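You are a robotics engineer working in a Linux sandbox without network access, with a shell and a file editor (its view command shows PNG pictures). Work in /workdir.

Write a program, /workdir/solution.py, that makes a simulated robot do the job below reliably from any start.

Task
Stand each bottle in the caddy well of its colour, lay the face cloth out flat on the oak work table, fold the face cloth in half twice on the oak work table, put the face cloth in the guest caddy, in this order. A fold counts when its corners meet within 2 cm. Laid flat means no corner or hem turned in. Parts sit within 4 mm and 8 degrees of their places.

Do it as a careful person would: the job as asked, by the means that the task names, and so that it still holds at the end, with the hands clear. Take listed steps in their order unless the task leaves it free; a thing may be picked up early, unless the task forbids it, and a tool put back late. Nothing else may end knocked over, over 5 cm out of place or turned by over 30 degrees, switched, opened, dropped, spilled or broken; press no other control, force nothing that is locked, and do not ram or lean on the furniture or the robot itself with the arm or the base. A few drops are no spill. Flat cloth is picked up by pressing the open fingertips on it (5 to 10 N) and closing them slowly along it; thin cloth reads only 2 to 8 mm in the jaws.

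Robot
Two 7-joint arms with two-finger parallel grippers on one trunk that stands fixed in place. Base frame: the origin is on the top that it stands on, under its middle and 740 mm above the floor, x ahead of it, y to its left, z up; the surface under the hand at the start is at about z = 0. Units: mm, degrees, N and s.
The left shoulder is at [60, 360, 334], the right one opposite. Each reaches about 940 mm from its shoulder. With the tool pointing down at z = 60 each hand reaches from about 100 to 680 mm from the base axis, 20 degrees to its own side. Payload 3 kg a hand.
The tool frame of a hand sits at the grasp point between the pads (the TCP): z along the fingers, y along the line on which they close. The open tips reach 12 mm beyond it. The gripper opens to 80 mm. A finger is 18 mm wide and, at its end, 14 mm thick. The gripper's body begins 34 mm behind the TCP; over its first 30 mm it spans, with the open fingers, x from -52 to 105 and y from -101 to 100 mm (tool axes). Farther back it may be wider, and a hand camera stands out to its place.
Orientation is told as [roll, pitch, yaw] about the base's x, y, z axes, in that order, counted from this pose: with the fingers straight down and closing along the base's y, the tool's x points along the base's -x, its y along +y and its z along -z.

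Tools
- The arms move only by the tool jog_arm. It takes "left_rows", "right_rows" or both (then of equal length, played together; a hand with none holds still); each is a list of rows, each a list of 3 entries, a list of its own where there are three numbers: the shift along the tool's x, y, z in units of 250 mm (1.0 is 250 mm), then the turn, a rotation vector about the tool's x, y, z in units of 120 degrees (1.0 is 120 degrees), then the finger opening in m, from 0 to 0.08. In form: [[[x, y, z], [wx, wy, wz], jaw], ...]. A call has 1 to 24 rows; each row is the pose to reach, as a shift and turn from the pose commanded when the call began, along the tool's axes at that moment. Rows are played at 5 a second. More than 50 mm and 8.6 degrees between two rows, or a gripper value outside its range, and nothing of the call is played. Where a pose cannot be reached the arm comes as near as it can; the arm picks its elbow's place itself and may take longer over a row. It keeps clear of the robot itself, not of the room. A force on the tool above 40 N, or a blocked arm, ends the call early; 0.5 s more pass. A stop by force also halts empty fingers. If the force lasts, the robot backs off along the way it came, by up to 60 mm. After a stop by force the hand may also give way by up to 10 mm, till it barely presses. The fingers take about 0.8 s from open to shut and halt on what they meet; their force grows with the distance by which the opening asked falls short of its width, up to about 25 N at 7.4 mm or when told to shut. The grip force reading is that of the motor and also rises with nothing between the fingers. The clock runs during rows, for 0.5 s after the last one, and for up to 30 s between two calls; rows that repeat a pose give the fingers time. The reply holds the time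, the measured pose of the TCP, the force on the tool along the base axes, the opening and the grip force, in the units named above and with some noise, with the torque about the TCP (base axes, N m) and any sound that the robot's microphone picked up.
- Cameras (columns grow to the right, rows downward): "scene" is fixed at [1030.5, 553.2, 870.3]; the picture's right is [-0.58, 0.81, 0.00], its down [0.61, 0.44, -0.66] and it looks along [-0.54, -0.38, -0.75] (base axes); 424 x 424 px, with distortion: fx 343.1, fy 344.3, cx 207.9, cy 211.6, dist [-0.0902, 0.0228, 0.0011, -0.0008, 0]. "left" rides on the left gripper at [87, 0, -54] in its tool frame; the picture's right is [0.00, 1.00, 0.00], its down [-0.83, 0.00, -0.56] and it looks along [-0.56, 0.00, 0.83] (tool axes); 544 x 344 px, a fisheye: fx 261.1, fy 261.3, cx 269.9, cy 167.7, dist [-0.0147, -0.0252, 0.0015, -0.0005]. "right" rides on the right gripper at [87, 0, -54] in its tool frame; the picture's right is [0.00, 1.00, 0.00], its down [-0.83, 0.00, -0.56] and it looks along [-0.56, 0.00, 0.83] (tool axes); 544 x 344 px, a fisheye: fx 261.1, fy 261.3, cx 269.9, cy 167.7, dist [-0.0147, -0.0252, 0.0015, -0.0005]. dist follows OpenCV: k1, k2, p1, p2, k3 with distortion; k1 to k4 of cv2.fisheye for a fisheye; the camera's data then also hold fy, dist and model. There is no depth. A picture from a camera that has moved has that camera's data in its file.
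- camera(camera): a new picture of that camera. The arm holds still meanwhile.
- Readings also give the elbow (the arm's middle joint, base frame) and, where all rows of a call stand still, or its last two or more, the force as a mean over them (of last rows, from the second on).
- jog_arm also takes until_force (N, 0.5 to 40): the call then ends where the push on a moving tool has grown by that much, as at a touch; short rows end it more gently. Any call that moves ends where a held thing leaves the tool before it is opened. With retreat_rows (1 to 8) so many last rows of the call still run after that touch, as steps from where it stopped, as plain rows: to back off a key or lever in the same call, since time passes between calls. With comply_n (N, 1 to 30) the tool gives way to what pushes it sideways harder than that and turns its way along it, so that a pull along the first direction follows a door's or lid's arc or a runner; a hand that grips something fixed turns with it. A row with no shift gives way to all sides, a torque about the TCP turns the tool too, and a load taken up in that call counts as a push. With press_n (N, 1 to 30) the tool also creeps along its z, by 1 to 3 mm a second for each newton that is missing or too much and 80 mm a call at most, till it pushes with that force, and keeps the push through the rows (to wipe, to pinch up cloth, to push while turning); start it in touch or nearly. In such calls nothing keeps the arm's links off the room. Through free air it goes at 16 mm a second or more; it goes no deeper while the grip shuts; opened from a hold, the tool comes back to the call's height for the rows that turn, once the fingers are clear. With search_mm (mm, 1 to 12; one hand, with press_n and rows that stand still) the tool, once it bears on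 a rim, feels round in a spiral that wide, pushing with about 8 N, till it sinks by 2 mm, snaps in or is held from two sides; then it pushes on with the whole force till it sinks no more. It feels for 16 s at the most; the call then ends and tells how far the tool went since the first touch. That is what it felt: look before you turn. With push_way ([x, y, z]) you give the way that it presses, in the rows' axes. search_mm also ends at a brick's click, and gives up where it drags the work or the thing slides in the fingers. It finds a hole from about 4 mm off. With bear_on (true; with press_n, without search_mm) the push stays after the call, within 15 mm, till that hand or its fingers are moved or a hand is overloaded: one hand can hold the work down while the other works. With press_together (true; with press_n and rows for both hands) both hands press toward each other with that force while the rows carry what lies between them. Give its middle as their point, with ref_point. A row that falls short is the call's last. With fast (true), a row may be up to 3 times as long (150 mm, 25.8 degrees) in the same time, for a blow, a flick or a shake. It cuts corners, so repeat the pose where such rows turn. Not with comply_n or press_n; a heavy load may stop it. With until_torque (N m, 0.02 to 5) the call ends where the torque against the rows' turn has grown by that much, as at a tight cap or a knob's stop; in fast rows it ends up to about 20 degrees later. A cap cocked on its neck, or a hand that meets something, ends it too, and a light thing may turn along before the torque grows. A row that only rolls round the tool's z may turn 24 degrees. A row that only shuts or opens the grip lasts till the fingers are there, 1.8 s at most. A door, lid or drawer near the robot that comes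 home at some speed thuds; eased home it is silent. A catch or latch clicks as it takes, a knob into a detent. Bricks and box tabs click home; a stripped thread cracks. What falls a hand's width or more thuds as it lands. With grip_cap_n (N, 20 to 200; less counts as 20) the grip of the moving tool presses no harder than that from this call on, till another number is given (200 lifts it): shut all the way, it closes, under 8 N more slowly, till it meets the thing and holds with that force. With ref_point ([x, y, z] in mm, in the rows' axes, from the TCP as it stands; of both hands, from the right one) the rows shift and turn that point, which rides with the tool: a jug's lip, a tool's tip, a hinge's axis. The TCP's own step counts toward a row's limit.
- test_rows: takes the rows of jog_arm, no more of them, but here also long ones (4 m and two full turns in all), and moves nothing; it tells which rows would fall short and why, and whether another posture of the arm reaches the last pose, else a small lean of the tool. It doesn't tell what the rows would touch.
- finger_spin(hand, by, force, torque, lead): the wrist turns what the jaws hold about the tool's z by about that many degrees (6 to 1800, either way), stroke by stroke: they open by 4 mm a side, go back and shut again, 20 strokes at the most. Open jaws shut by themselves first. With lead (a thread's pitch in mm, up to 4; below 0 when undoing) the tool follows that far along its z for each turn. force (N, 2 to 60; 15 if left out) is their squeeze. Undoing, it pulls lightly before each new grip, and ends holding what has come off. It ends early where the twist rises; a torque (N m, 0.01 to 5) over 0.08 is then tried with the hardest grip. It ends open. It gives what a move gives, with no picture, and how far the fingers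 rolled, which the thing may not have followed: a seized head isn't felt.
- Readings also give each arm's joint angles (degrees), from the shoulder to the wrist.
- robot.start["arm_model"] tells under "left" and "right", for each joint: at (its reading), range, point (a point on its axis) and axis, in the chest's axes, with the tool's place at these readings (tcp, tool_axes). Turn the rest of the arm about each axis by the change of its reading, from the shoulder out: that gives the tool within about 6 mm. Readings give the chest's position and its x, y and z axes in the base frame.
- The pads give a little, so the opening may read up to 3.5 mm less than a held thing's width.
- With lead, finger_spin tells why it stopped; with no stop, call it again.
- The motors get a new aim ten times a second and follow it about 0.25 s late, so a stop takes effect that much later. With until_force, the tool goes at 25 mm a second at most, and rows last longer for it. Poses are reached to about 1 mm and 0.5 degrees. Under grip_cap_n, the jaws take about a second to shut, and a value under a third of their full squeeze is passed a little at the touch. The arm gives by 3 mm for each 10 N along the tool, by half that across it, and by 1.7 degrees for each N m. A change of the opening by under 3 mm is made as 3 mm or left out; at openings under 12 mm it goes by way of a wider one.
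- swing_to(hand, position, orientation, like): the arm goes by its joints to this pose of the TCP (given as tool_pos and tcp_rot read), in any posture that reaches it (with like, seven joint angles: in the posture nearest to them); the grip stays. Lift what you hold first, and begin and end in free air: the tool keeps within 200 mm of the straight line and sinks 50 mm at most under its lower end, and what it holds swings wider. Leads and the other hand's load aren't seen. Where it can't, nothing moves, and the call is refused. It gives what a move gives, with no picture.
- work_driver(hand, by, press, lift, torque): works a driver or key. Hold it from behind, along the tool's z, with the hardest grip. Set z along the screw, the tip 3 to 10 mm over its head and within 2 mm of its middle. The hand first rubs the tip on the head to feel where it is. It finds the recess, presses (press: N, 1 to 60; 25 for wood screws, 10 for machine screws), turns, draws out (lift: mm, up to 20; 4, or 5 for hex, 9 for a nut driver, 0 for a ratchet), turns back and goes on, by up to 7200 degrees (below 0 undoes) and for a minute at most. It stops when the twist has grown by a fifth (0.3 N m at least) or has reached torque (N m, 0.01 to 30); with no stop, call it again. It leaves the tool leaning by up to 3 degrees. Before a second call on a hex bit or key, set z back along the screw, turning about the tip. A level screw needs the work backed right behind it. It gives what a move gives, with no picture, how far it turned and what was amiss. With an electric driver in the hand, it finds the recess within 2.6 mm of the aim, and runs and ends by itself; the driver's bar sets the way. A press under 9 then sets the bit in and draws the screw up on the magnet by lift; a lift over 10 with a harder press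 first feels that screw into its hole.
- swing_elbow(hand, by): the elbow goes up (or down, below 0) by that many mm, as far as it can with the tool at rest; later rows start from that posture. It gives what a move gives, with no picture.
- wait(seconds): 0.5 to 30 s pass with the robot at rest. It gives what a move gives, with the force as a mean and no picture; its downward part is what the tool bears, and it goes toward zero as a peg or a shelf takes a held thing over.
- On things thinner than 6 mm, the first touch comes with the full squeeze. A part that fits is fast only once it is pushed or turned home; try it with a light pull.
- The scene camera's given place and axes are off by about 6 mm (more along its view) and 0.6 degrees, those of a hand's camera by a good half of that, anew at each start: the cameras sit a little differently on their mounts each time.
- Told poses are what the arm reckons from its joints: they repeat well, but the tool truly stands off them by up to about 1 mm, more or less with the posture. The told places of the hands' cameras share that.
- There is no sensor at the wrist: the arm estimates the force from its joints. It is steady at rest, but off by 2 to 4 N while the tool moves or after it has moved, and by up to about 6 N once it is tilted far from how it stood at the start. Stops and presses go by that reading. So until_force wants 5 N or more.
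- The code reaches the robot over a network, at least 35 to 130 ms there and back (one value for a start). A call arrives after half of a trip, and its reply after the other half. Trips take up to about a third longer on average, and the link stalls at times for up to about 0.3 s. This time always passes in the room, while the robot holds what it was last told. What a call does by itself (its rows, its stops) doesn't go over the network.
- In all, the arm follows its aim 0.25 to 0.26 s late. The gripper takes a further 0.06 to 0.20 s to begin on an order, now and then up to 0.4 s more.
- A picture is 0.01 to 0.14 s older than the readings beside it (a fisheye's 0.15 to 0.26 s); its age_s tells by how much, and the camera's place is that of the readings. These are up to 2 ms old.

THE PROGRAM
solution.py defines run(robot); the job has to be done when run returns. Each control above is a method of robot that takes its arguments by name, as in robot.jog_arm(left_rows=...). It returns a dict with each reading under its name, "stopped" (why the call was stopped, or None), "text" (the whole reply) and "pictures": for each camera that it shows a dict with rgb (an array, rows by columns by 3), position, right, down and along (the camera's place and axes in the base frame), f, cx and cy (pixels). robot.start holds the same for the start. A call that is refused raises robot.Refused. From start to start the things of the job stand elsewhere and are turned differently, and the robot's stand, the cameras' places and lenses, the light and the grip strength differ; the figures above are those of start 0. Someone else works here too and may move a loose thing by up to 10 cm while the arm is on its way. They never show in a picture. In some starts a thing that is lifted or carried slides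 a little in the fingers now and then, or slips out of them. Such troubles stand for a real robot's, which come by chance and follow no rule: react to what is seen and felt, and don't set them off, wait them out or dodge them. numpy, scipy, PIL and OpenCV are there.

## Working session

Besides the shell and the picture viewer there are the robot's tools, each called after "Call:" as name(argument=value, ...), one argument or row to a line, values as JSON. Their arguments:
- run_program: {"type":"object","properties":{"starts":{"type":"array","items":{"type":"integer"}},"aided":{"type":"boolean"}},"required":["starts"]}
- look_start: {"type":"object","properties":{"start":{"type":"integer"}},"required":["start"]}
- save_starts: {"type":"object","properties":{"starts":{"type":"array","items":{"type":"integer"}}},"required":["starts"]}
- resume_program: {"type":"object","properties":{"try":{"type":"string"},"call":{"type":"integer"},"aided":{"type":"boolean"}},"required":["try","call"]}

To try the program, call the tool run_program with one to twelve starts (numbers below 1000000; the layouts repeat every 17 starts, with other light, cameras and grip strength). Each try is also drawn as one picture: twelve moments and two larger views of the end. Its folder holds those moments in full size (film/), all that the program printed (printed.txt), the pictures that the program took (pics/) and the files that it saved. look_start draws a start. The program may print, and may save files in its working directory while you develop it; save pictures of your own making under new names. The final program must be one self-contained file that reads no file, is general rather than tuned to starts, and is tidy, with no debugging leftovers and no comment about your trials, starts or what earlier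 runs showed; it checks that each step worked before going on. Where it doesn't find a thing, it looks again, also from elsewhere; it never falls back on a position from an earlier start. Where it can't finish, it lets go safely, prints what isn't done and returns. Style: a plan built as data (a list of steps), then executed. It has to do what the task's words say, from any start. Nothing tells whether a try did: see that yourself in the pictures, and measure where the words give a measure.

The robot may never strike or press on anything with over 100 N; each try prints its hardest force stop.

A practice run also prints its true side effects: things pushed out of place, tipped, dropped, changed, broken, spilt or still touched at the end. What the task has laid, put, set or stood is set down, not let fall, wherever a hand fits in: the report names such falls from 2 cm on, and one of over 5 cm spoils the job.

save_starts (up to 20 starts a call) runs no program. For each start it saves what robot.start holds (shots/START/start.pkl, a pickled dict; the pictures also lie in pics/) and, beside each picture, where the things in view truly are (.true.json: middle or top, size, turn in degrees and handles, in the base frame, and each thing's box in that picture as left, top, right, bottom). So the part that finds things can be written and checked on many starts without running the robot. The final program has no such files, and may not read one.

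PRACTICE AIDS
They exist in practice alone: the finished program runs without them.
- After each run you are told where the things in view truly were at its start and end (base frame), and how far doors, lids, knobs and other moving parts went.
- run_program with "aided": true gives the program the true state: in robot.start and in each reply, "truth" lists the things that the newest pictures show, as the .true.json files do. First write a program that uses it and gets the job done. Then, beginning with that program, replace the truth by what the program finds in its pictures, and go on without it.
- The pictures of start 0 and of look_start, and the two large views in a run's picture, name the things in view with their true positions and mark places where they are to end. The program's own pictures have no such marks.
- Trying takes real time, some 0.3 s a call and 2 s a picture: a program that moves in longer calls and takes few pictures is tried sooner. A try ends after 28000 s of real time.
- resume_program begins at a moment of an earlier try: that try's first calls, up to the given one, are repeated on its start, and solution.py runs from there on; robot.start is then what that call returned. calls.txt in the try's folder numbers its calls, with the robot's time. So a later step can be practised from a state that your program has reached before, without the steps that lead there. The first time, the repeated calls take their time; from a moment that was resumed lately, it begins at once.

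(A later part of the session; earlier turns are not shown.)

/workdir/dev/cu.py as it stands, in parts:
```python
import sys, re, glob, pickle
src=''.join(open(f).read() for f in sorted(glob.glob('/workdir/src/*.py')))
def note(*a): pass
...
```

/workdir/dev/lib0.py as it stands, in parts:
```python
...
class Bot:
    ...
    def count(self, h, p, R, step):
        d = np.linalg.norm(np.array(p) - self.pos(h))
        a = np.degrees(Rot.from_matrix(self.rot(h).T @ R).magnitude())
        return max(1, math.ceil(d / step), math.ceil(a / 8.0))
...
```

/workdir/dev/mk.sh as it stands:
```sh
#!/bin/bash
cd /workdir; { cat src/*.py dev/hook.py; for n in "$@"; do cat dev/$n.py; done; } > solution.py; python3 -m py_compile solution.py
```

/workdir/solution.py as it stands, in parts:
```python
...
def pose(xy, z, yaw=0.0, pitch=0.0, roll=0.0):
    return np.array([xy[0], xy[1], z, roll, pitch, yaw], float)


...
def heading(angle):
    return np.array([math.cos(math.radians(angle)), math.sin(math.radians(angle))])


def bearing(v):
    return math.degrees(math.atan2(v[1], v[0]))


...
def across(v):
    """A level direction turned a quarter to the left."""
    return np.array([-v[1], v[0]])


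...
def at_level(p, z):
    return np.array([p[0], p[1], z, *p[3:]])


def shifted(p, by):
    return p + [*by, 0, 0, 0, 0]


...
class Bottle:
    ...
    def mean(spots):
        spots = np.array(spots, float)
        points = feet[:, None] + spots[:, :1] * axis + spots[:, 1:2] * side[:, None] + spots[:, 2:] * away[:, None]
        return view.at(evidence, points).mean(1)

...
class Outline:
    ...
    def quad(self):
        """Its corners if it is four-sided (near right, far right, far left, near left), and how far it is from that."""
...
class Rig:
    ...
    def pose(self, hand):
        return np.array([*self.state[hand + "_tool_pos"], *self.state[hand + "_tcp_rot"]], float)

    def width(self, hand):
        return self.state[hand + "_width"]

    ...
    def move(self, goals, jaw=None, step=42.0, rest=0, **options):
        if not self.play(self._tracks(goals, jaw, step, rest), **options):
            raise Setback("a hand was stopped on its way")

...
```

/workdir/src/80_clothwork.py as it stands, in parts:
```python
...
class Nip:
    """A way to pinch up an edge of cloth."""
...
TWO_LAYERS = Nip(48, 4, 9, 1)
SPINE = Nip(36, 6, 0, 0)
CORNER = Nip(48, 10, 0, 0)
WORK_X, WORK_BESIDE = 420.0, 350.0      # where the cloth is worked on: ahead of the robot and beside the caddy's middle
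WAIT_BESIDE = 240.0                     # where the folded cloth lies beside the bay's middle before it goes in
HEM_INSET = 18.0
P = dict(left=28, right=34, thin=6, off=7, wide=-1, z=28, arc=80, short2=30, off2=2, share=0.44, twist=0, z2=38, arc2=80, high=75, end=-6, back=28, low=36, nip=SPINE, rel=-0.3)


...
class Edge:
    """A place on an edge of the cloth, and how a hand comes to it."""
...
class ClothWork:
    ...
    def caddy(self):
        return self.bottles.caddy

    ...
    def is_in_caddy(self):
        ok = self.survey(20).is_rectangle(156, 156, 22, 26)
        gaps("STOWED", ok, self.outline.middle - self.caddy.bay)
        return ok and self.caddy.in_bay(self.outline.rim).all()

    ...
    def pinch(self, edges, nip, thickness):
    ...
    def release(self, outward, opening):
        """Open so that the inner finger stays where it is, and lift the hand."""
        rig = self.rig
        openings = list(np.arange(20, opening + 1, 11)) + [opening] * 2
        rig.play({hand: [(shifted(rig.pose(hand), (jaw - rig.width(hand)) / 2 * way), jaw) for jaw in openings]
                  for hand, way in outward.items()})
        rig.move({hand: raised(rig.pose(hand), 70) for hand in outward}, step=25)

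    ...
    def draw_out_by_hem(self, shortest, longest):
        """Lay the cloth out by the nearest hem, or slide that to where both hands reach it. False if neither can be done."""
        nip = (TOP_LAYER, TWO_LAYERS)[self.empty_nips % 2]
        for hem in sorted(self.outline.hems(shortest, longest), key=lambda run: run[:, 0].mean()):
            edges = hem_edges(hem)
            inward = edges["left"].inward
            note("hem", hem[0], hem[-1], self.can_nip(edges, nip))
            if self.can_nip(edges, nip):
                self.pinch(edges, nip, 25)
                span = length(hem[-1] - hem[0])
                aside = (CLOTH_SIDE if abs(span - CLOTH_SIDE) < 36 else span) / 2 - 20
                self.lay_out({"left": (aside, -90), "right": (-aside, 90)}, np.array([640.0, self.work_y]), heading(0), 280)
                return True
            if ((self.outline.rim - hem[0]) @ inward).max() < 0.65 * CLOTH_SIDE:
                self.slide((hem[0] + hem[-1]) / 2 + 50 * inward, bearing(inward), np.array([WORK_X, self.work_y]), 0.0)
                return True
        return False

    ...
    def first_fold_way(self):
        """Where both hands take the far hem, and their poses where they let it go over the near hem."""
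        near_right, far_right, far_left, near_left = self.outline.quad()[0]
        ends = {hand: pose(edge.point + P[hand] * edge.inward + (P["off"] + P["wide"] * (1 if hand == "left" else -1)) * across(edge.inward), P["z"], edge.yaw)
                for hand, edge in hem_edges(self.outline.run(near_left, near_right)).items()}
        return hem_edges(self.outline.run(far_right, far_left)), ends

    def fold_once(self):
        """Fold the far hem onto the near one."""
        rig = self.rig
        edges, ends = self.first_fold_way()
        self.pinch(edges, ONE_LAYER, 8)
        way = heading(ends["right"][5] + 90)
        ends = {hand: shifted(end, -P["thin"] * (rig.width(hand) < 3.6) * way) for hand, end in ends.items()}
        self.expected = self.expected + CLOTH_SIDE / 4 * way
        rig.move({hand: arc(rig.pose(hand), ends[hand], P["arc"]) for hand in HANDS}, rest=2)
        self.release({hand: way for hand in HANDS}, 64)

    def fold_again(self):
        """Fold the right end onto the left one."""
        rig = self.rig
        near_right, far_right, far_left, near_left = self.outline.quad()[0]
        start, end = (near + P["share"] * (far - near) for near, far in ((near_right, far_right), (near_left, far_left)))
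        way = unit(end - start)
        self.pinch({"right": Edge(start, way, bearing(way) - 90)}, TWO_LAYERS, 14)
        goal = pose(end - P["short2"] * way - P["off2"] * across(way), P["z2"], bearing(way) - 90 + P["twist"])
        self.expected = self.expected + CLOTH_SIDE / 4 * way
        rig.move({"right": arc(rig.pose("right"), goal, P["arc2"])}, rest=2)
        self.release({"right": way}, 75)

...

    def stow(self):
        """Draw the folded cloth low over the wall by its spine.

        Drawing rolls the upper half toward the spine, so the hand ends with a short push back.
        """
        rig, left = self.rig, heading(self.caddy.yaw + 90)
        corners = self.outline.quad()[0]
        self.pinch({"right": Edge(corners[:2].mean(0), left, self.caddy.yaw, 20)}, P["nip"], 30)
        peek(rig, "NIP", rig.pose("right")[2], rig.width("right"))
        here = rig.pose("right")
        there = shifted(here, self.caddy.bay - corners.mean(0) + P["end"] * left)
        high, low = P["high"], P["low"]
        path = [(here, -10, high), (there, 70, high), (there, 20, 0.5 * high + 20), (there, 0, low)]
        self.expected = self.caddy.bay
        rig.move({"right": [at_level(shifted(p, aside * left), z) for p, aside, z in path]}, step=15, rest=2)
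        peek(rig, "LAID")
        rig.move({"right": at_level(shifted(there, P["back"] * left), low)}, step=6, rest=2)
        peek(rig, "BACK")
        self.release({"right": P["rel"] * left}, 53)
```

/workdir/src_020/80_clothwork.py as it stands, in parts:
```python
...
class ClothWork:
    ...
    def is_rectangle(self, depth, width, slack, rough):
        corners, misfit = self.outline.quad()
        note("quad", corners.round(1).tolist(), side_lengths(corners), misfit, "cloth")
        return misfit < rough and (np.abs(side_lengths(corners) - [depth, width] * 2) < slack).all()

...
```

```bash
cd /workdir; cp -r src src_bak_036; python3 - <<'E'
s=open('src/80_clothwork.py').read()
def rep(a,b):
    global s
    assert s.count(a)==1, (s.count(a), a)
    s=s.replace(a,b)
rep("SPINE = Nip(36, 6, 0, 0)\n","")
rep("""HEM_INSET = 18.0
P = dict(left=28, right=34, thin=6, off=7, wide=-1, z=28, arc=80, short2=30, off2=2, share=0.44, twist=0, z2=38, arc2=80, high=75, end=-6, back=28, low=36, nip=SPINE, rel=-0.3)
""","""HEM_INSET = 18.0                        # from a hem's end to where a hand takes it
# A stiff hem reaches on past the fingers, so a folding hand lets go so far short of the other edge and so far along it.
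FIRST_FOLD_END = {"left": (25.0, 8.0), "right": (28.0, 10.0)}
SECOND_FOLD_END = (32.0, 3.0)
BARE_HEM, BARE_HEM_EXTRA = 3.6, 6.0     # jaws this narrow hold a hem without a pleat, which reaches that much farther
""")
rep("else span) / 2 - 20\n","else span) / 2 - HEM_INSET + 1\n")
rep("""        ends = {hand: pose(edge.point + P[hand] * edge.inward + (P["off"] + P["wide"] * (1 if hand == "left" else -1)) * across(edge.inward), P["z"], edge.yaw)
""","""        ends = {hand: pose(edge.point + FIRST_FOLD_END[hand] @ np.array([edge.inward, across(edge.inward)]), 28, edge.yaw)
""")
rep("""-P["thin"] * (rig.width(hand) < 3.6) * way""","""-BARE_HEM_EXTRA * (rig.width(hand) < BARE_HEM) * way""")
rep("""ends[hand], P["arc"])""","""ends[hand], 80)""")
rep("""near + P["share"] * (far - near)""","""near + 0.44 * (far - near)""")
rep("""goal = pose(end - P["short2"] * way - P["off2"] * across(way), P["z2"], bearing(way) - 90 + P["twist"])""",
    """goal = pose(end - SECOND_FOLD_END @ np.array([way, across(way)]), 38, bearing(way) - 90)""")
rep("""goal, P["arc2"])""","""goal, 80)""")
a=s.index("    def stow(self):")
s=s[:a]+'''    def stow(self):
        """Draw the folded cloth low over the wall by its spine.

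        Drawing rolls the upper half toward the spine, so the hand goes a little too far and ends with a push back.
        """
        rig, left = self.rig, heading(self.caddy.yaw + 90)
        corners = self.outline.quad()[0]
        self.pinch({"right": Edge(corners[:2].mean(0), left, self.caddy.yaw, 20)}, TWO_LAYERS, 30)
        here = rig.pose("right")
        there = shifted(here, self.caddy.bay - corners.mean(0))
        path = [(here, -10, 78), (there, 50, 78), (there, 0, 59), (there, -20, 32)]
        self.expected = self.caddy.bay
        rig.move({"right": [at_level(shifted(p, aside * left), z) for p, aside, z in path]}, step=15, rest=2)
        rig.move({"right": at_level(shifted(there, 2 * left), 32)}, step=6, rest=2)
        self.release({"right": 0.3 * left}, 53)
'''
rep("is_rectangle(156, 156, 22, 26)","is_rectangle(154, 154, 26, 26)")
open('src/80_clothwork.py','w').write(s)
E
grep -n "P\[" src/*.py
cat > dev/final.py <<'E'
"""Build the final program: the sources without the logging lines."""
import glob, re, ast, sys
text = ''.join(open(f).read() for f in sorted(glob.glob('/workdir/src/*.py')))
text = re.sub(r'(?m)^\s*?(note|gaps|peek)\(.*\n', '', text) if False else ''.join(l for l in text.splitlines(True) if not re.match(r'\s*(note|gaps|peek)\(', l))
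text = re.sub(r'ok = (self\.survey\(\d+\)\.is_rectangle\(.*\))\n\s+return ok\n', r'return \1\n', text)
text = re.sub(r'ok = (self\.survey\(\d+\)\.is_rectangle\(.*\))\n\s+return ok and', r'return \1 and', text)
ast.parse(text)
open(sys.argv[1] if len(sys.argv) > 1 else '/workdir/solution.py', 'w').write(text)
E
python3 dev/final.py /tmp/f.py; grep -n "note\|gaps\|peek\|truth" /tmp/f.py; python3 -m pyflakes /tmp/f.py 2>&1 | head; wc /tmp/f.py; awk 'length>130' /tmp/f.py | wc -l; cat dev/tl.py
```

```text
python3.13: No module named pyflakes
 1406  8080 67837 /tmp/f.py
2
import sys,glob,re,numpy as np
nums=lambda s:[float(x) for x in re.findall(r'-?\d+\.?\d*',s)]
print('       per stage: c1-c0 | c2-c3 | half-half')
for pre in sys.argv[1:]:
  for d in sorted(glob.glob(f'/workdir/runs/{pre}*'),key=lambda d:int(d.split('start')[-1])):
    st={}; w=[]; var=''
    for l in open(d+'/log.txt'):
        m=re.search(r'\] (FOLD1|FOLD2|NIP|LAID|BACK|STOWED|nip|VAR) (.*)',l)
        if not m: continue
        if m.group(1)=='nip': w.append(nums(m.group(2))[1::2]); continue
        if m.group(1)=='VAR': var=m.group(2)[:40]; continue
        st.setdefault(m.group(1),nums(m.group(2)))
    s=f"{d.split('start')[-1]:>4}"
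    f=lambda v:f'{v[0]:3.0f},{v[1]:3.0f}'
    if 'FOLD1' in st: s+=f" F1 {f(st['FOLD1'][:2])} {f(st['FOLD1'][3:5])}"
    for k in ('FOLD2','LAID','STOWED'):
        if k in st:
            g=np.array(st[k][:9]).reshape(3,3); s+=f" |{k[0]} {f(g[0])} {f(g[1]-g[2])} {f((g[1]+g[2]-g[0])/2)} ={st[k][9]:2.0f}"
    print(s,' '.join('/'.join(f'{x:.0f}' for x in a) for a in w[1:]))
```

```bash
cd /workdir; cat dev/none.py; dev/mk.sh none; python3 -c "
import numpy as np
print((25.0,8.0) @ np.array([[1,0],[0,1.]]))"
```

```text
[25.  8.]
```

Call:
run_program(
  starts=[300,301,302,303,304,305,306,307,308,309,310,311],
  aided=true,
)

```text
start 300: the program ran to its end; ended at 386 s after 194 calls; force stops 0; side effects: none; picture: runs/037_start300/film.png
truly, at the start (base frame, mm): after sun bottle middle [313.0, 375.0, 44.0], turned -102.0 degrees; bath foam bottle middle [393.0, 255.0, 44.0], turned -93.0 degrees; hand wash bottle middle [382.0, 469.0, 39.0], turned 18.0 degrees; bath salts bottle middle [313.0, 255.0, 37.0], turned -75.0 degrees; shampoo bottle middle [353.0, 315.0, 44.0], turned -66.0 degrees; face cloth middle [311.0, -40.0, 12.0], its own corners [[367.0, 74.0, 3.0], [284.0, 128.0, 3.0], [222.0, -153.0, 10.0], [330.0, -206.0, 8.0]], 42% lying open; oak work table top [303.0, 0.0, 0.0], turned -90.0 degrees; guest caddy top [290.0, -325.0, 5.0], turned -90.0 degrees; toiletries tray middle [353.0, 315.0, 6.0], turned -90.0 degrees; yellow t-shirt middle [591.0, -371.0, 32.0], its own corners (two of the hem, then the upper outer ends) [[512.0, -376.0, 1.0], [584.0, -367.0, 1.0], [640.0, -469.0, 1.0], [536.0, -294.0, 1.0]], the middle of its top edge [675.0, -393.0, 5.0], 20% lying open
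truly, at the end (base frame, mm): after sun bottle middle [446.0, -238.0, 44.0], turned -137.0 degrees; bath foam bottle middle [446.0, -282.0, 44.0], turned -93.0 degrees; hand wash bottle middle [447.0, -326.0, 44.0], turned -33.0 degrees; bath salts bottle middle [446.0, -370.0, 37.0], turned -75.0 degrees; shampoo bottle middle [446.0, -414.0, 44.0], turned -66.0 degrees; face cloth middle [299.0, -325.0, 20.0], its own corners [[240.0, -251.0, 8.0], [245.0, -250.0, 14.0], [243.0, -240.0, 17.0], [239.0, -252.0, 26.0]], 25% lying open; oak work table top [303.0, 0.0, 0.0], turned -90.0 degrees; guest caddy top [290.0, -325.0, 5.0], turned -90.0 degrees; yellow t-shirt middle [591.0, -371.0, 32.0], its own corners (two of the hem, then the upper outer ends) [[512.0, -376.0, 1.0], [584.0, -367.0, 1.0], [640.0, -469.0, 1.0], [536.0, -294.0, 1.0]], the middle of its top edge [675.0, -393.0, 5.0], 20% lying open; guest caddy middle [328.0, -325.0, 14.0], turned -90.0 degrees; toiletries tray middle [353.0, 315.0, 6.0], turned -90.0 degrees
The job is done.

start 301: the program ran to its end; ended at 392 s after 184 calls; force stops 0; side effects: none; picture: runs/037_start301/film.png
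truly, at the start (base frame, mm): after sun bottle middle [325.0, 279.0, 44.0], turned -111.0 degrees; bath foam bottle middle [385.0, 148.0, 44.0], turned -102.0 degrees; hand wash bottle middle [438.0, 372.0, 39.0], turned 166.0 degrees; bath salts bottle middle [306.0, 161.0, 37.0], turned -84.0 degrees; shampoo bottle middle [355.0, 213.0, 44.0], turned -75.0 degrees; face cloth middle [327.0, -117.0, 12.0], its own corners [[385.0, -5.0, 3.0], [303.0, 51.0, 3.0], [234.0, -228.0, 10.0], [350.0, -286.0, 3.0]], 43% lying open; oak work table top [303.0, -100.0, 0.0], turned -90.0 degrees; guest caddy top [291.0, -425.0, 5.0], turned -90.0 degrees; toiletries tray middle [355.0, 213.0, 6.0], turned -99.0 degrees; yellow t-shirt middle [591.0, -471.0, 32.0], its own corners (two of the hem, then the upper outer ends) [[512.0, -475.0, 1.0], [584.0, -467.0, 1.0], [640.0, -569.0, 1.0], [536.0, -394.0, 1.0]], the middle of its top edge [675.0, -493.0, 5.0], 20% lying open
truly, at the end (base frame, mm): after sun bottle middle [446.0, -341.0, 44.0], turned -112.0 degrees; bath foam bottle middle [446.0, -383.0, 44.0], turned -98.0 degrees; hand wash bottle middle [445.0, -429.0, 44.0], turned 132.0 degrees; bath salts bottle middle [445.0, -472.0, 37.0], turned -84.0 degrees; shampoo bottle middle [445.0, -517.0, 44.0], turned -76.0 degrees; face cloth middle [291.0, -431.0, 19.0], its own corners [[222.0, -358.0, 8.0], [228.0, -357.0, 14.0], [228.0, -351.0, 19.0], [224.0, -367.0, 27.0]], 26% lying open; oak work table top [303.0, -100.0, 0.0], turned -90.0 degrees; guest caddy top [290.0, -427.0, 5.0], turned -90.0 degrees; guest caddy middle [327.0, -427.0, 14.0], turned -90.0 degrees; yellow t-shirt middle [591.0, -471.0, 32.0], its own corners (two of the hem, then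 the upper outer ends) [[512.0, -475.0, 1.0], [584.0, -467.0, 1.0], [640.0, -569.0, 1.0], [536.0, -394.0, 1.0]], the middle of its top edge [675.0, -493.0, 5.0], 20% lying open
The job is done.

start 302: the program ran to its end; ended at 597 s after 301 calls; force stops 3, the hardest at 48 N; side effects: none; picture: runs/037_start302/film.png
truly, at the start (base frame, mm): after sun bottle middle [303.0, 277.0, 44.0], turned -84.0 degrees; bath foam bottle middle [415.0, 186.0, 44.0], turned -75.0 degrees; hand wash bottle middle [357.0, 299.0, 44.0], turned 132.0 degrees; bath salts bottle middle [339.0, 162.0, 37.0], turned -57.0 degrees; shampoo bottle middle [359.0, 232.0, 44.0], turned -48.0 degrees; face cloth middle [356.0, -128.0, 12.0], its own corners [[411.0, -14.0, 3.0], [327.0, 40.0, 3.0], [266.0, -241.0, 10.0], [384.0, -296.0, 3.0]], 43% lying open; oak work table top [303.0, -100.0, 0.0], turned -90.0 degrees; guest caddy top [290.0, -425.0, 5.0], turned -90.0 degrees; toiletries tray middle [359.0, 232.0, 6.0], turned -72.0 degrees; yellow t-shirt middle [591.0, -471.0, 32.0], its own corners (two of the hem, then the upper outer ends) [[512.0, -476.0, 1.0], [584.0, -467.0, 1.0], [640.0, -569.0, 1.0], [536.0, -394.0, 1.0]], the middle of its top edge [675.0, -493.0, 5.0], 20% lying open
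truly, at the end (base frame, mm): after sun bottle middle [438.0, -326.0, 31.0], turned -77.0 degrees; bath foam bottle middle [446.0, -400.0, 42.0], turned 169.0 degrees; hand wash bottle middle [620.0, 12.0, 14.0], turned -126.0 degrees; bath salts bottle middle [437.0, -509.0, 37.0], turned -63.0 degrees; shampoo bottle middle [433.0, -553.0, 44.0], turned -52.0 degrees; face cloth middle [356.0, -128.0, 12.0], its own corners [[411.0, -14.0, 3.0], [327.0, 40.0, 3.0], [266.0, -241.0, 10.0], [384.0, -296.0, 3.0]], 43% lying open; oak work table top [303.0, -100.0, 0.0], turned -90.0 degrees; guest caddy top [285.0, -453.0, 5.0], turned -95.0 degrees; toiletries tray middle [359.0, 232.0, 6.0], turned -72.0 degrees; clock case tray middle [503.0, -190.0, -180.0], turned -90.0 degrees
stand bottle 2 of 5 in its well: the blue bottle is not in its well
stand bottle 2 of 5 in its well: the blue bottle is hard to make out
stand bottle 2 of 5 in its well: the blue bottle is hard to make out
stand bottle 2 of 5 in its well: the blue bottle is out of reach
stand bottle 4 of 5 in its well: a hand was stopped on its way
stand bottle 4 of 5 in its well: a hand was stopped on its way
stand bottle 4 of 5 in its well: a hand was stopped on its way
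stand bottle 4 of 5 in its well: it slipped out of the fingers
Stopped: no success with: stand bottle 4 of 5 in its well. Not done: stand bottle 4 of 5 in its well; stand bottle 5 of 5 in its well; look over the wells; find the cloth; lay the cloth out flat; fold the cloth in half; fold it in half again; slide it beside the caddy; put it in the caddy; take the hands clear.

start 303: the program ran to its end; ended at 339 s after 167 calls; force stops 0; side effects: none; picture: runs/037_start303/film.png
truly, at the start (base frame, mm): after sun bottle middle [325.0, 373.0, 44.0], turned -96.0 degrees; bath foam bottle middle [416.0, 261.0, 44.0], turned -87.0 degrees; hand wash bottle middle [432.0, 456.0, 39.0], turned 152.0 degrees; bath salts bottle middle [337.0, 253.0, 37.0], turned -69.0 degrees; shampoo bottle middle [371.0, 317.0, 44.0], turned -60.0 degrees; face cloth middle [378.0, -9.0, 12.0], its own corners [[415.0, 112.0, 3.0], [324.0, 153.0, 3.0], [307.0, -135.0, 10.0], [432.0, -171.0, 3.0]], 43% lying open; oak work table top [303.0, 0.0, 0.0], turned -90.0 degrees; guest caddy top [290.0, -325.0, 5.0], turned -90.0 degrees; toiletries tray middle [371.0, 317.0, 6.0], turned -84.0 degrees
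truly, at the end (base frame, mm): after sun bottle middle [446.0, -239.0, 44.0], turned -96.0 degrees; bath foam bottle middle [446.0, -283.0, 44.0], turned -87.0 degrees; hand wash bottle middle [446.0, -327.0, 44.0], turned 104.0 degrees; bath salts bottle middle [446.0, -370.0, 37.0], turned -69.0 degrees; shampoo bottle middle [446.0, -414.0, 44.0], turned -60.0 degrees; face cloth middle [289.0, -330.0, 19.0], its own corners [[221.0, -256.0, 8.0], [226.0, -256.0, 15.0], [228.0, -247.0, 21.0], [221.0, -262.0, 27.0]], 26% lying open; oak work table top [303.0, 0.0, 0.0], turned -90.0 degrees; guest caddy top [290.0, -326.0, 5.0], turned -90.0 degrees; yellow t-shirt middle [591.0, -371.0, 32.0], its own corners (two of the hem, then the upper outer ends) [[512.0, -376.0, 1.0], [584.0, -367.0, 1.0], [640.0, -469.0, 1.0], [536.0, -294.0, 1.0]], the middle of its top edge [675.0, -393.0, 5.0], 20% lying open; guest caddy middle [328.0, -326.0, 14.0], turned -90.0 degrees; toiletries tray middle [371.0, 317.0, 6.0], turned -84.0 degrees
The job is done.

start 304: the program ran to its end; ended at 348 s after 170 calls; force stops 0; side effects: none; picture: runs/037_start304/film.png
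truly, at the start (base frame, mm): after sun bottle middle [313.0, 275.0, 44.0], turned -102.0 degrees; bath foam bottle middle [393.0, 155.0, 44.0], turned -93.0 degrees; hand wash bottle middle [354.0, 347.0, 39.0], turned 39.0 degrees; bath salts bottle middle [313.0, 155.0, 37.0], turned -75.0 degrees; shampoo bottle middle [353.0, 215.0, 44.0], turned -66.0 degrees; face cloth middle [345.0, -77.0, 12.0], its own corners [[398.0, 38.0, 3.0], [313.0, 91.0, 3.0], [257.0, -191.0, 10.0], [376.0, -245.0, 3.0]], 42% lying open; oak work table top [303.0, -100.0, 0.0], turned -90.0 degrees; guest caddy top [291.0, -425.0, 5.0], turned -90.0 degrees; toiletries tray middle [353.0, 215.0, 6.0], turned -90.0 degrees
truly, at the end (base frame, mm): after sun bottle middle [446.0, -338.0, 44.0], turned -101.0 degrees; bath foam bottle middle [447.0, -382.0, 44.0], turned -93.0 degrees; hand wash bottle middle [447.0, -426.0, 44.0], turned 38.0 degrees; bath salts bottle middle [447.0, -470.0, 37.0], turned -75.0 degrees; shampoo bottle middle [447.0, -514.0, 44.0], turned -66.0 degrees; face cloth middle [290.0, -427.0, 19.0], its own corners [[216.0, -358.0, 8.0], [219.0, -366.0, 14.0], [218.0, -356.0, 19.0], [220.0, -356.0, 27.0]], 26% lying open; oak work table top [303.0, -100.0, 0.0], turned -90.0 degrees; guest caddy top [291.0, -425.0, 5.0], turned -90.0 degrees; guest caddy middle [328.0, -425.0, 14.0], turned -90.0 degrees; yellow t-shirt middle [591.0, -471.0, 32.0], its own corners (two of the hem, then the upper outer ends) [[512.0, -475.0, 1.0], [584.0, -467.0, 1.0], [640.0, -569.0, 1.0], [536.0, -394.0, 1.0]], the middle of its top edge [675.0, -493.0, 5.0], 20% lying open
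The job is done.

start 305: the program ran to its end; ended at 348 s after 174 calls; force stops 0; side effects: none; picture: runs/037_start305/film.png
truly, at the start (base frame, mm): after sun bottle middle [306.0, 375.0, 44.0], turned -101.0 degrees; bath foam bottle middle [388.0, 257.0, 44.0], turned -92.0 degrees; hand wash bottle middle [454.0, 372.0, 39.0], turned -108.0 degrees; bath salts bottle middle [308.0, 255.0, 37.0], turned -74.0 degrees; shampoo bottle middle [347.0, 316.0, 44.0], turned -65.0 degrees; face cloth middle [375.0, -4.0, 12.0], its own corners [[428.0, 111.0, 3.0], [343.0, 164.0, 3.0], [288.0, -119.0, 10.0], [407.0, -172.0, 3.0]], 42% lying open; oak work table top [303.0, 0.0, 0.0], turned -90.0 degrees; guest caddy top [290.0, -325.0, 5.0], turned -90.0 degrees; toiletries tray middle [347.0, 316.0, 6.0], turned -89.0 degrees
truly, at the end (base frame, mm): after sun bottle middle [446.0, -238.0, 44.0], turned -101.0 degrees; bath foam bottle middle [446.0, -282.0, 44.0], turned -92.0 degrees; hand wash bottle middle [446.0, -324.0, 44.0], turned -136.0 degrees; bath salts bottle middle [445.0, -369.0, 37.0], turned -74.0 degrees; shampoo bottle middle [447.0, -413.0, 44.0], turned -65.0 degrees; face cloth middle [290.0, -332.0, 18.0], its own corners [[216.0, -267.0, 8.0], [217.0, -269.0, 14.0], [216.0, -256.0, 15.0], [214.0, -271.0, 27.0]], 27% lying open; oak work table top [303.0, 0.0, 0.0], turned -90.0 degrees; guest caddy top [290.0, -325.0, 5.0], turned -90.0 degrees; yellow t-shirt middle [591.0, -371.0, 32.0], its own corners (two of the hem, then the upper outer ends) [[512.0, -376.0, 1.0], [584.0, -367.0, 1.0], [640.0, -469.0, 1.0], [536.0, -294.0, 1.0]], the middle of its top edge [675.0, -393.0, 5.0], 20% lying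 open; guest caddy middle [328.0, -325.0, 14.0], turned -90.0 degrees; toiletries tray middle [347.0, 316.0, 6.0], turned -89.0 degrees
The job is done.

start 306: the program ran to its end; ended at 379 s after 189 calls; force stops 0; side effects: none; picture: runs/037_start306/film.png
truly, at the start (base frame, mm): after sun bottle middle [363.0, 375.0, 44.0], turned -102.0 degrees; bath foam bottle middle [443.0, 255.0, 44.0], turned -93.0 degrees; hand wash bottle middle [504.0, 411.0, 39.0], turned 60.0 degrees; bath salts bottle middle [363.0, 255.0, 37.0], turned -75.0 degrees; shampoo bottle middle [403.0, 315.0, 44.0], turned -66.0 degrees; face cloth middle [416.0, -17.0, 12.0], its own corners [[471.0, 97.0, 3.0], [387.0, 151.0, 3.0], [327.0, -131.0, 10.0], [445.0, -185.0, 3.0]], 43% lying open; oak work table top [353.0, 0.0, 0.0], turned -90.0 degrees; guest caddy top [340.0, -325.0, 5.0], turned -90.0 degrees; toiletries tray middle [403.0, 315.0, 6.0], turned -90.0 degrees; yellow t-shirt middle [641.0, -371.0, 32.0], its own corners (two of the hem, then the upper outer ends) [[562.0, -376.0, 1.0], [634.0, -367.0, 1.0], [690.0, -469.0, 1.0], [586.0, -294.0, 1.0]], the middle of its top edge [725.0, -393.0, 5.0], 20% lying open
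truly, at the end (base frame, mm): after sun bottle middle [497.0, -240.0, 44.0], turned -135.0 degrees; bath foam bottle middle [496.0, -284.0, 44.0], turned -93.0 degrees; hand wash bottle middle [497.0, -328.0, 44.0], turned 22.0 degrees; bath salts bottle middle [496.0, -372.0, 37.0], turned -75.0 degrees; shampoo bottle middle [495.0, -416.0, 44.0], turned -65.0 degrees; face cloth middle [344.0, -326.0, 19.0], its own corners [[278.0, -257.0, 8.0], [282.0, -248.0, 13.0], [278.0, -246.0, 18.0], [282.0, -251.0, 28.0]], 26% lying open; oak work table top [353.0, 0.0, 0.0], turned -90.0 degrees; guest caddy top [340.0, -326.0, 5.0], turned -90.0 degrees; guest caddy middle [378.0, -326.0, 14.0], turned -90.0 degrees; yellow t-shirt middle [641.0, -371.0, 32.0], its own corners (two of the hem, then the upper outer ends) [[562.0, -376.0, 1.0], [634.0, -367.0, 1.0], [690.0, -469.0, 1.0], [586.0, -294.0, 1.0]], the middle of its top edge [725.0, -393.0, 5.0], 20% lying open; toiletries tray middle [403.0, 315.0, 6.0], turned -90.0 degrees
The job is done.

start 307: the program ran to its end; ended at 495 s after 229 calls; force stops 1, the hardest at 42 N; side effects: none; picture: runs/037_start307/film.png
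truly, at the start (base frame, mm): after sun bottle middle [333.0, 292.0, 44.0], turned -104.0 degrees; bath foam bottle middle [408.0, 169.0, 44.0], turned -95.0 degrees; hand wash bottle middle [413.0, 289.0, 44.0], turned -86.0 degrees; bath salts bottle middle [328.0, 172.0, 37.0], turned -77.0 degrees; shampoo bottle middle [371.0, 231.0, 44.0], turned -68.0 degrees; face cloth middle [306.0, -154.0, 14.0], its own corners [[365.0, -41.0, 3.0], [281.0, 13.0, 3.0], [215.0, -264.0, 11.0], [313.0, -313.0, 35.0]], 41% lying open; oak work table top [303.0, -100.0, 0.0], turned -90.0 degrees; guest caddy top [291.0, -425.0, 5.0], turned -90.0 degrees; toiletries tray middle [371.0, 231.0, 6.0], turned -92.0 degrees
truly, at the end (base frame, mm): after sun bottle middle [449.0, -340.0, 44.0], turned -104.0 degrees; bath foam bottle middle [448.0, -385.0, 44.0], turned -96.0 degrees; hand wash bottle middle [448.0, -429.0, 44.0], turned -87.0 degrees; bath salts bottle middle [448.0, -472.0, 37.0], turned 33.0 degrees; shampoo bottle middle [447.0, -516.0, 44.0], turned -68.0 degrees; face cloth middle [292.0, -432.0, 18.0], its own corners [[223.0, -359.0, 8.0], [227.0, -359.0, 14.0], [227.0, -352.0, 19.0], [229.0, -365.0, 28.0]], 27% lying open; oak work table top [303.0, -100.0, 0.0], turned -90.0 degrees; guest caddy top [293.0, -425.0, 5.0], turned -91.0 degrees; guest caddy middle [330.0, -425.0, 14.0], turned -91.0 degrees; yellow t-shirt middle [591.0, -471.0, 32.0], its own corners (two of the hem, then the upper outer ends) [[512.0, -475.0, 1.0], [584.0, -467.0, 1.0], [640.0, -569.0, 1.0], [536.0, -394.0, 1.0]], the middle of its top edge [675.0, -493.0, 5.0], 20% lying open
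stand bottle 1 of 5 in its well: a hand was stopped on its way
The job is done.

start 308: the program ran to its end; ended at 418 s after 183 calls; force stops 0; side effects: none; picture: runs/037_start308/film.png
truly, at the start (base frame, mm): after sun bottle middle [377.0, 324.0, 44.0], turned -103.0 degrees; bath foam bottle middle [455.0, 202.0, 44.0], turned -94.0 degrees; hand wash bottle middle [481.0, 394.0, 39.0], turned -160.0 degrees; bath salts bottle middle [375.0, 204.0, 37.0], turned -76.0 degrees; shampoo bottle middle [416.0, 263.0, 44.0], turned -67.0 degrees; face cloth middle [364.0, -104.0, 14.0], its own corners [[428.0, 6.0, 3.0], [347.0, 65.0, 3.0], [267.0, -209.0, 11.0], [363.0, -264.0, 36.0]], 42% lying open; oak work table top [353.0, -50.0, 0.0], turned -90.0 degrees; guest caddy top [340.0, -375.0, 5.0], turned -90.0 degrees; toiletries tray middle [416.0, 263.0, 6.0], turned -91.0 degrees; yellow t-shirt middle [641.0, -421.0, 32.0], its own corners (two of the hem, then the upper outer ends) [[562.0, -426.0, 1.0], [634.0, -417.0, 1.0], [690.0, -519.0, 1.0], [586.0, -344.0, 1.0]], the middle of its top edge [725.0, -443.0, 5.0], 20% lying open
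truly, at the end (base frame, mm): after sun bottle middle [502.0, -293.0, 44.0], turned -104.0 degrees; bath foam bottle middle [502.0, -338.0, 44.0], turned -95.0 degrees; hand wash bottle middle [499.0, -382.0, 44.0], turned 167.0 degrees; bath salts bottle middle [500.0, -425.0, 37.0], turned -79.0 degrees; shampoo bottle middle [499.0, -470.0, 44.0], turned -66.0 degrees; face cloth middle [340.0, -380.0, 19.0], its own corners [[262.0, -319.0, 8.0], [263.0, -315.0, 15.0], [259.0, -314.0, 20.0], [278.0, -315.0, 31.0]], 26% lying open; oak work table top [353.0, -50.0, 0.0], turned -90.0 degrees; guest caddy top [345.0, -378.0, 5.0], turned -91.0 degrees; guest caddy middle [382.0, -379.0, 14.0], turned -91.0 degrees; yellow t-shirt middle [641.0, -421.0, 32.0], its own corners (two of the hem, then the upper outer ends) [[562.0, -426.0, 1.0], [634.0, -417.0, 1.0], [690.0, -519.0, 1.0], [586.0, -344.0, 1.0]], the middle of its top edge [725.0, -443.0, 5.0], 20% lying open
The job is done.

start 309: the program ran to its end; ended at 359 s after 180 calls; force stops 0; side effects: none; picture: runs/037_start309/film.png
truly, at the start (base frame, mm): after sun bottle middle [311.0, 320.0, 44.0], turned -100.0 degrees; bath foam bottle middle [396.0, 204.0, 44.0], turned -91.0 degrees; hand wash bottle middle [405.0, 411.0, 39.0], turned -153.0 degrees; bath salts bottle middle [316.0, 200.0, 37.0], turned -73.0 degrees; shampoo bottle middle [354.0, 262.0, 44.0], turned -64.0 degrees; face cloth middle [315.0, -39.0, 12.0], its own corners [[377.0, 72.0, 3.0], [297.0, 131.0, 3.0], [218.0, -146.0, 10.0], [332.0, -209.0, 3.0]], 42% lying open; oak work table top [303.0, -50.0, 0.0], turned -90.0 degrees; guest caddy top [291.0, -375.0, 5.0], turned -90.0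 degrees; toiletries tray middle [354.0, 262.0, 6.0], turned -88.0 degrees; yellow t-shirt middle [591.0, -421.0, 32.0], its own corners (two of the hem, then the upper outer ends) [[512.0, -425.0, 1.0], [584.0, -417.0, 1.0], [640.0, -519.0, 1.0], [536.0, -344.0, 1.0]], the middle of its top edge [675.0, -443.0, 5.0], 20% lying open
truly, at the end (base frame, mm): after sun bottle middle [445.0, -289.0, 44.0], turned -99.0 degrees; bath foam bottle middle [445.0, -333.0, 44.0], turned -91.0 degrees; hand wash bottle middle [445.0, -377.0, 44.0], turned 171.0 degrees; bath salts bottle middle [445.0, -419.0, 37.0], turned -80.0 degrees; shampoo bottle middle [446.0, -465.0, 44.0], turned -64.0 degrees; face cloth middle [291.0, -377.0, 18.0], its own corners [[221.0, -305.0, 8.0], [226.0, -304.0, 14.0], [231.0, -292.0, 16.0], [228.0, -304.0, 28.0]], 27% lying open; oak work table top [303.0, -50.0, 0.0], turned -90.0 degrees; guest caddy top [290.0, -375.0, 5.0], turned -90.0 degrees; guest caddy middle [328.0, -375.0, 14.0], turned -90.0 degrees; yellow t-shirt middle [591.0, -421.0, 32.0], its own corners (two of the hem, then the upper outer ends) [[512.0, -425.0, 1.0], [584.0, -417.0, 1.0], [640.0, -519.0, 1.0], [536.0, -344.0, 1.0]], the middle of its top edge [675.0, -443.0, 5.0], 20% lying open
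The job is done.

start 310: the program ran to its end; ended at 370 s after 183 calls; force stops 0; side effects: none; picture: runs/037_start310/film.png
truly, at the start (base frame, mm): after sun bottle middle [363.0, 275.0, 44.0], turned -102.0 degrees; bath foam bottle middle [443.0, 155.0, 44.0], turned -93.0 degrees; hand wash bottle middle [462.0, 366.0, 39.0], turned -20.0 degrees; bath salts bottle middle [363.0, 155.0, 37.0], turned -75.0 degrees; shampoo bottle middle [403.0, 215.0, 44.0], turned -66.0 degrees; face cloth middle [411.0, -97.0, 12.0], its own corners [[455.0, 22.0, 3.0], [367.0, 68.0, 3.0], [332.0, -218.0, 10.0], [455.0, -262.0, 3.0]], 43% lying open; oak work table top [353.0, -100.0, 0.0], turned -90.0 degrees; guest caddy top [340.0, -425.0, 5.0], turned -90.0 degrees; guest caddy middle [378.0, -425.0, 14.0], turned -90.0 degrees; toiletries tray middle [403.0, 215.0, 6.0], turned -90.0 degrees; yellow t-shirt middle [641.0, -471.0, 32.0], its own corners (two of the hem, then the upper outer ends) [[562.0, -476.0, 1.0], [634.0, -467.0, 1.0], [690.0, -569.0, 1.0], [586.0, -394.0, 1.0]], the middle of its top edge [725.0, -493.0, 5.0], 20% lying open; clock case tray middle [553.0, -190.0, -180.0], turned -90.0 degrees
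truly, at the end (base frame, mm): after sun bottle middle [496.0, -339.0, 44.0], turned -102.0 degrees; bath foam bottle middle [496.0, -382.0, 44.0], turned -93.0 degrees; hand wash bottle middle [496.0, -427.0, 44.0], turned -52.0 degrees; bath salts bottle middle [496.0, -471.0, 37.0], turned -75.0 degrees; shampoo bottle middle [496.0, -515.0, 44.0], turned -65.0 degrees; face cloth middle [340.0, -426.0, 19.0], its own corners [[269.0, -354.0, 8.0], [277.0, -351.0, 15.0], [273.0, -348.0, 20.0], [268.0, -363.0, 27.0]], 26% lying open; oak work table top [353.0, -100.0, 0.0], turned -90.0 degrees; guest caddy top [340.0, -425.0, 5.0], turned -90.0 degrees; guest caddy middle [378.0, -425.0, 14.0], turned -90.0 degrees; yellow t-shirt middle [641.0, -471.0, 32.0], its own corners (two of the hem, then the upper outer ends) [[562.0, -476.0, 1.0], [634.0, -467.0, 1.0], [690.0, -569.0, 1.0], [586.0, -394.0, 1.0]], the middle of its top edge [725.0, -493.0, 5.0], 20% lying open
The job is done.

start 311: the program ran to its end; ended at 404 s after 182 calls; force stops 0; side effects: none; picture: runs/037_start311/film.png
truly, at the start (base frame, mm): after sun bottle middle [370.0, 324.0, 44.0], turned -102.0 degrees; bath foam bottle middle [451.0, 205.0, 44.0], turned -93.0 degrees; hand wash bottle middle [440.0, 419.0, 39.0], turned 127.0 degrees; bath salts bottle middle [371.0, 204.0, 37.0], turned -75.0 degrees; shampoo bottle middle [411.0, 265.0, 44.0], turned -66.0 degrees; face cloth middle [344.0, -18.0, 12.0], its own corners [[411.0, 89.0, 3.0], [333.0, 152.0, 3.0], [242.0, -121.0, 10.0], [354.0, -189.0, 3.0]], 43% lying open; oak work table top [353.0, -50.0, 0.0], turned -90.0 degrees; guest caddy top [341.0, -375.0, 5.0], turned -90.0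 degrees; toiletries tray middle [411.0, 265.0, 6.0], turned -90.0 degrees; yellow t-shirt middle [641.0, -421.0, 32.0], its own corners (two of the hem, then the upper outer ends) [[562.0, -425.0, 1.0], [634.0, -417.0, 1.0], [690.0, -519.0, 1.0], [586.0, -344.0, 1.0]], the middle of its top edge [725.0, -443.0, 5.0], 20% lying open; guest caddy middle [378.0, -375.0, 14.0], turned -90.0 degrees
truly, at the end (base frame, mm): after sun bottle middle [496.0, -290.0, 44.0], turned -102.0 degrees; bath foam bottle middle [496.0, -334.0, 44.0], turned -94.0 degrees; hand wash bottle middle [495.0, -379.0, 44.0], turned 85.0 degrees; bath salts bottle middle [494.0, -423.0, 37.0], turned -77.0 degrees; shampoo bottle middle [492.0, -467.0, 44.0], turned -66.0 degrees; face cloth middle [336.0, -381.0, 19.0], its own corners [[268.0, -308.0, 8.0], [273.0, -312.0, 14.0], [274.0, -298.0, 15.0], [267.0, -311.0, 26.0]], 27% lying open; oak work table top [353.0, -50.0, 0.0], turned -90.0 degrees; guest caddy top [339.0, -375.0, 5.0], turned -91.0 degrees; guest caddy middle [377.0, -376.0, 14.0], turned -91.0 degrees; yellow t-shirt middle [641.0, -421.0, 32.0], its own corners (two of the hem, then the upper outer ends) [[562.0, -425.0, 1.0], [634.0, -417.0, 1.0], [690.0, -519.0, 1.0], [586.0, -344.0, 1.0]], the middle of its top edge [725.0, -443.0, 5.0], 20% lying open
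The job is done.
```

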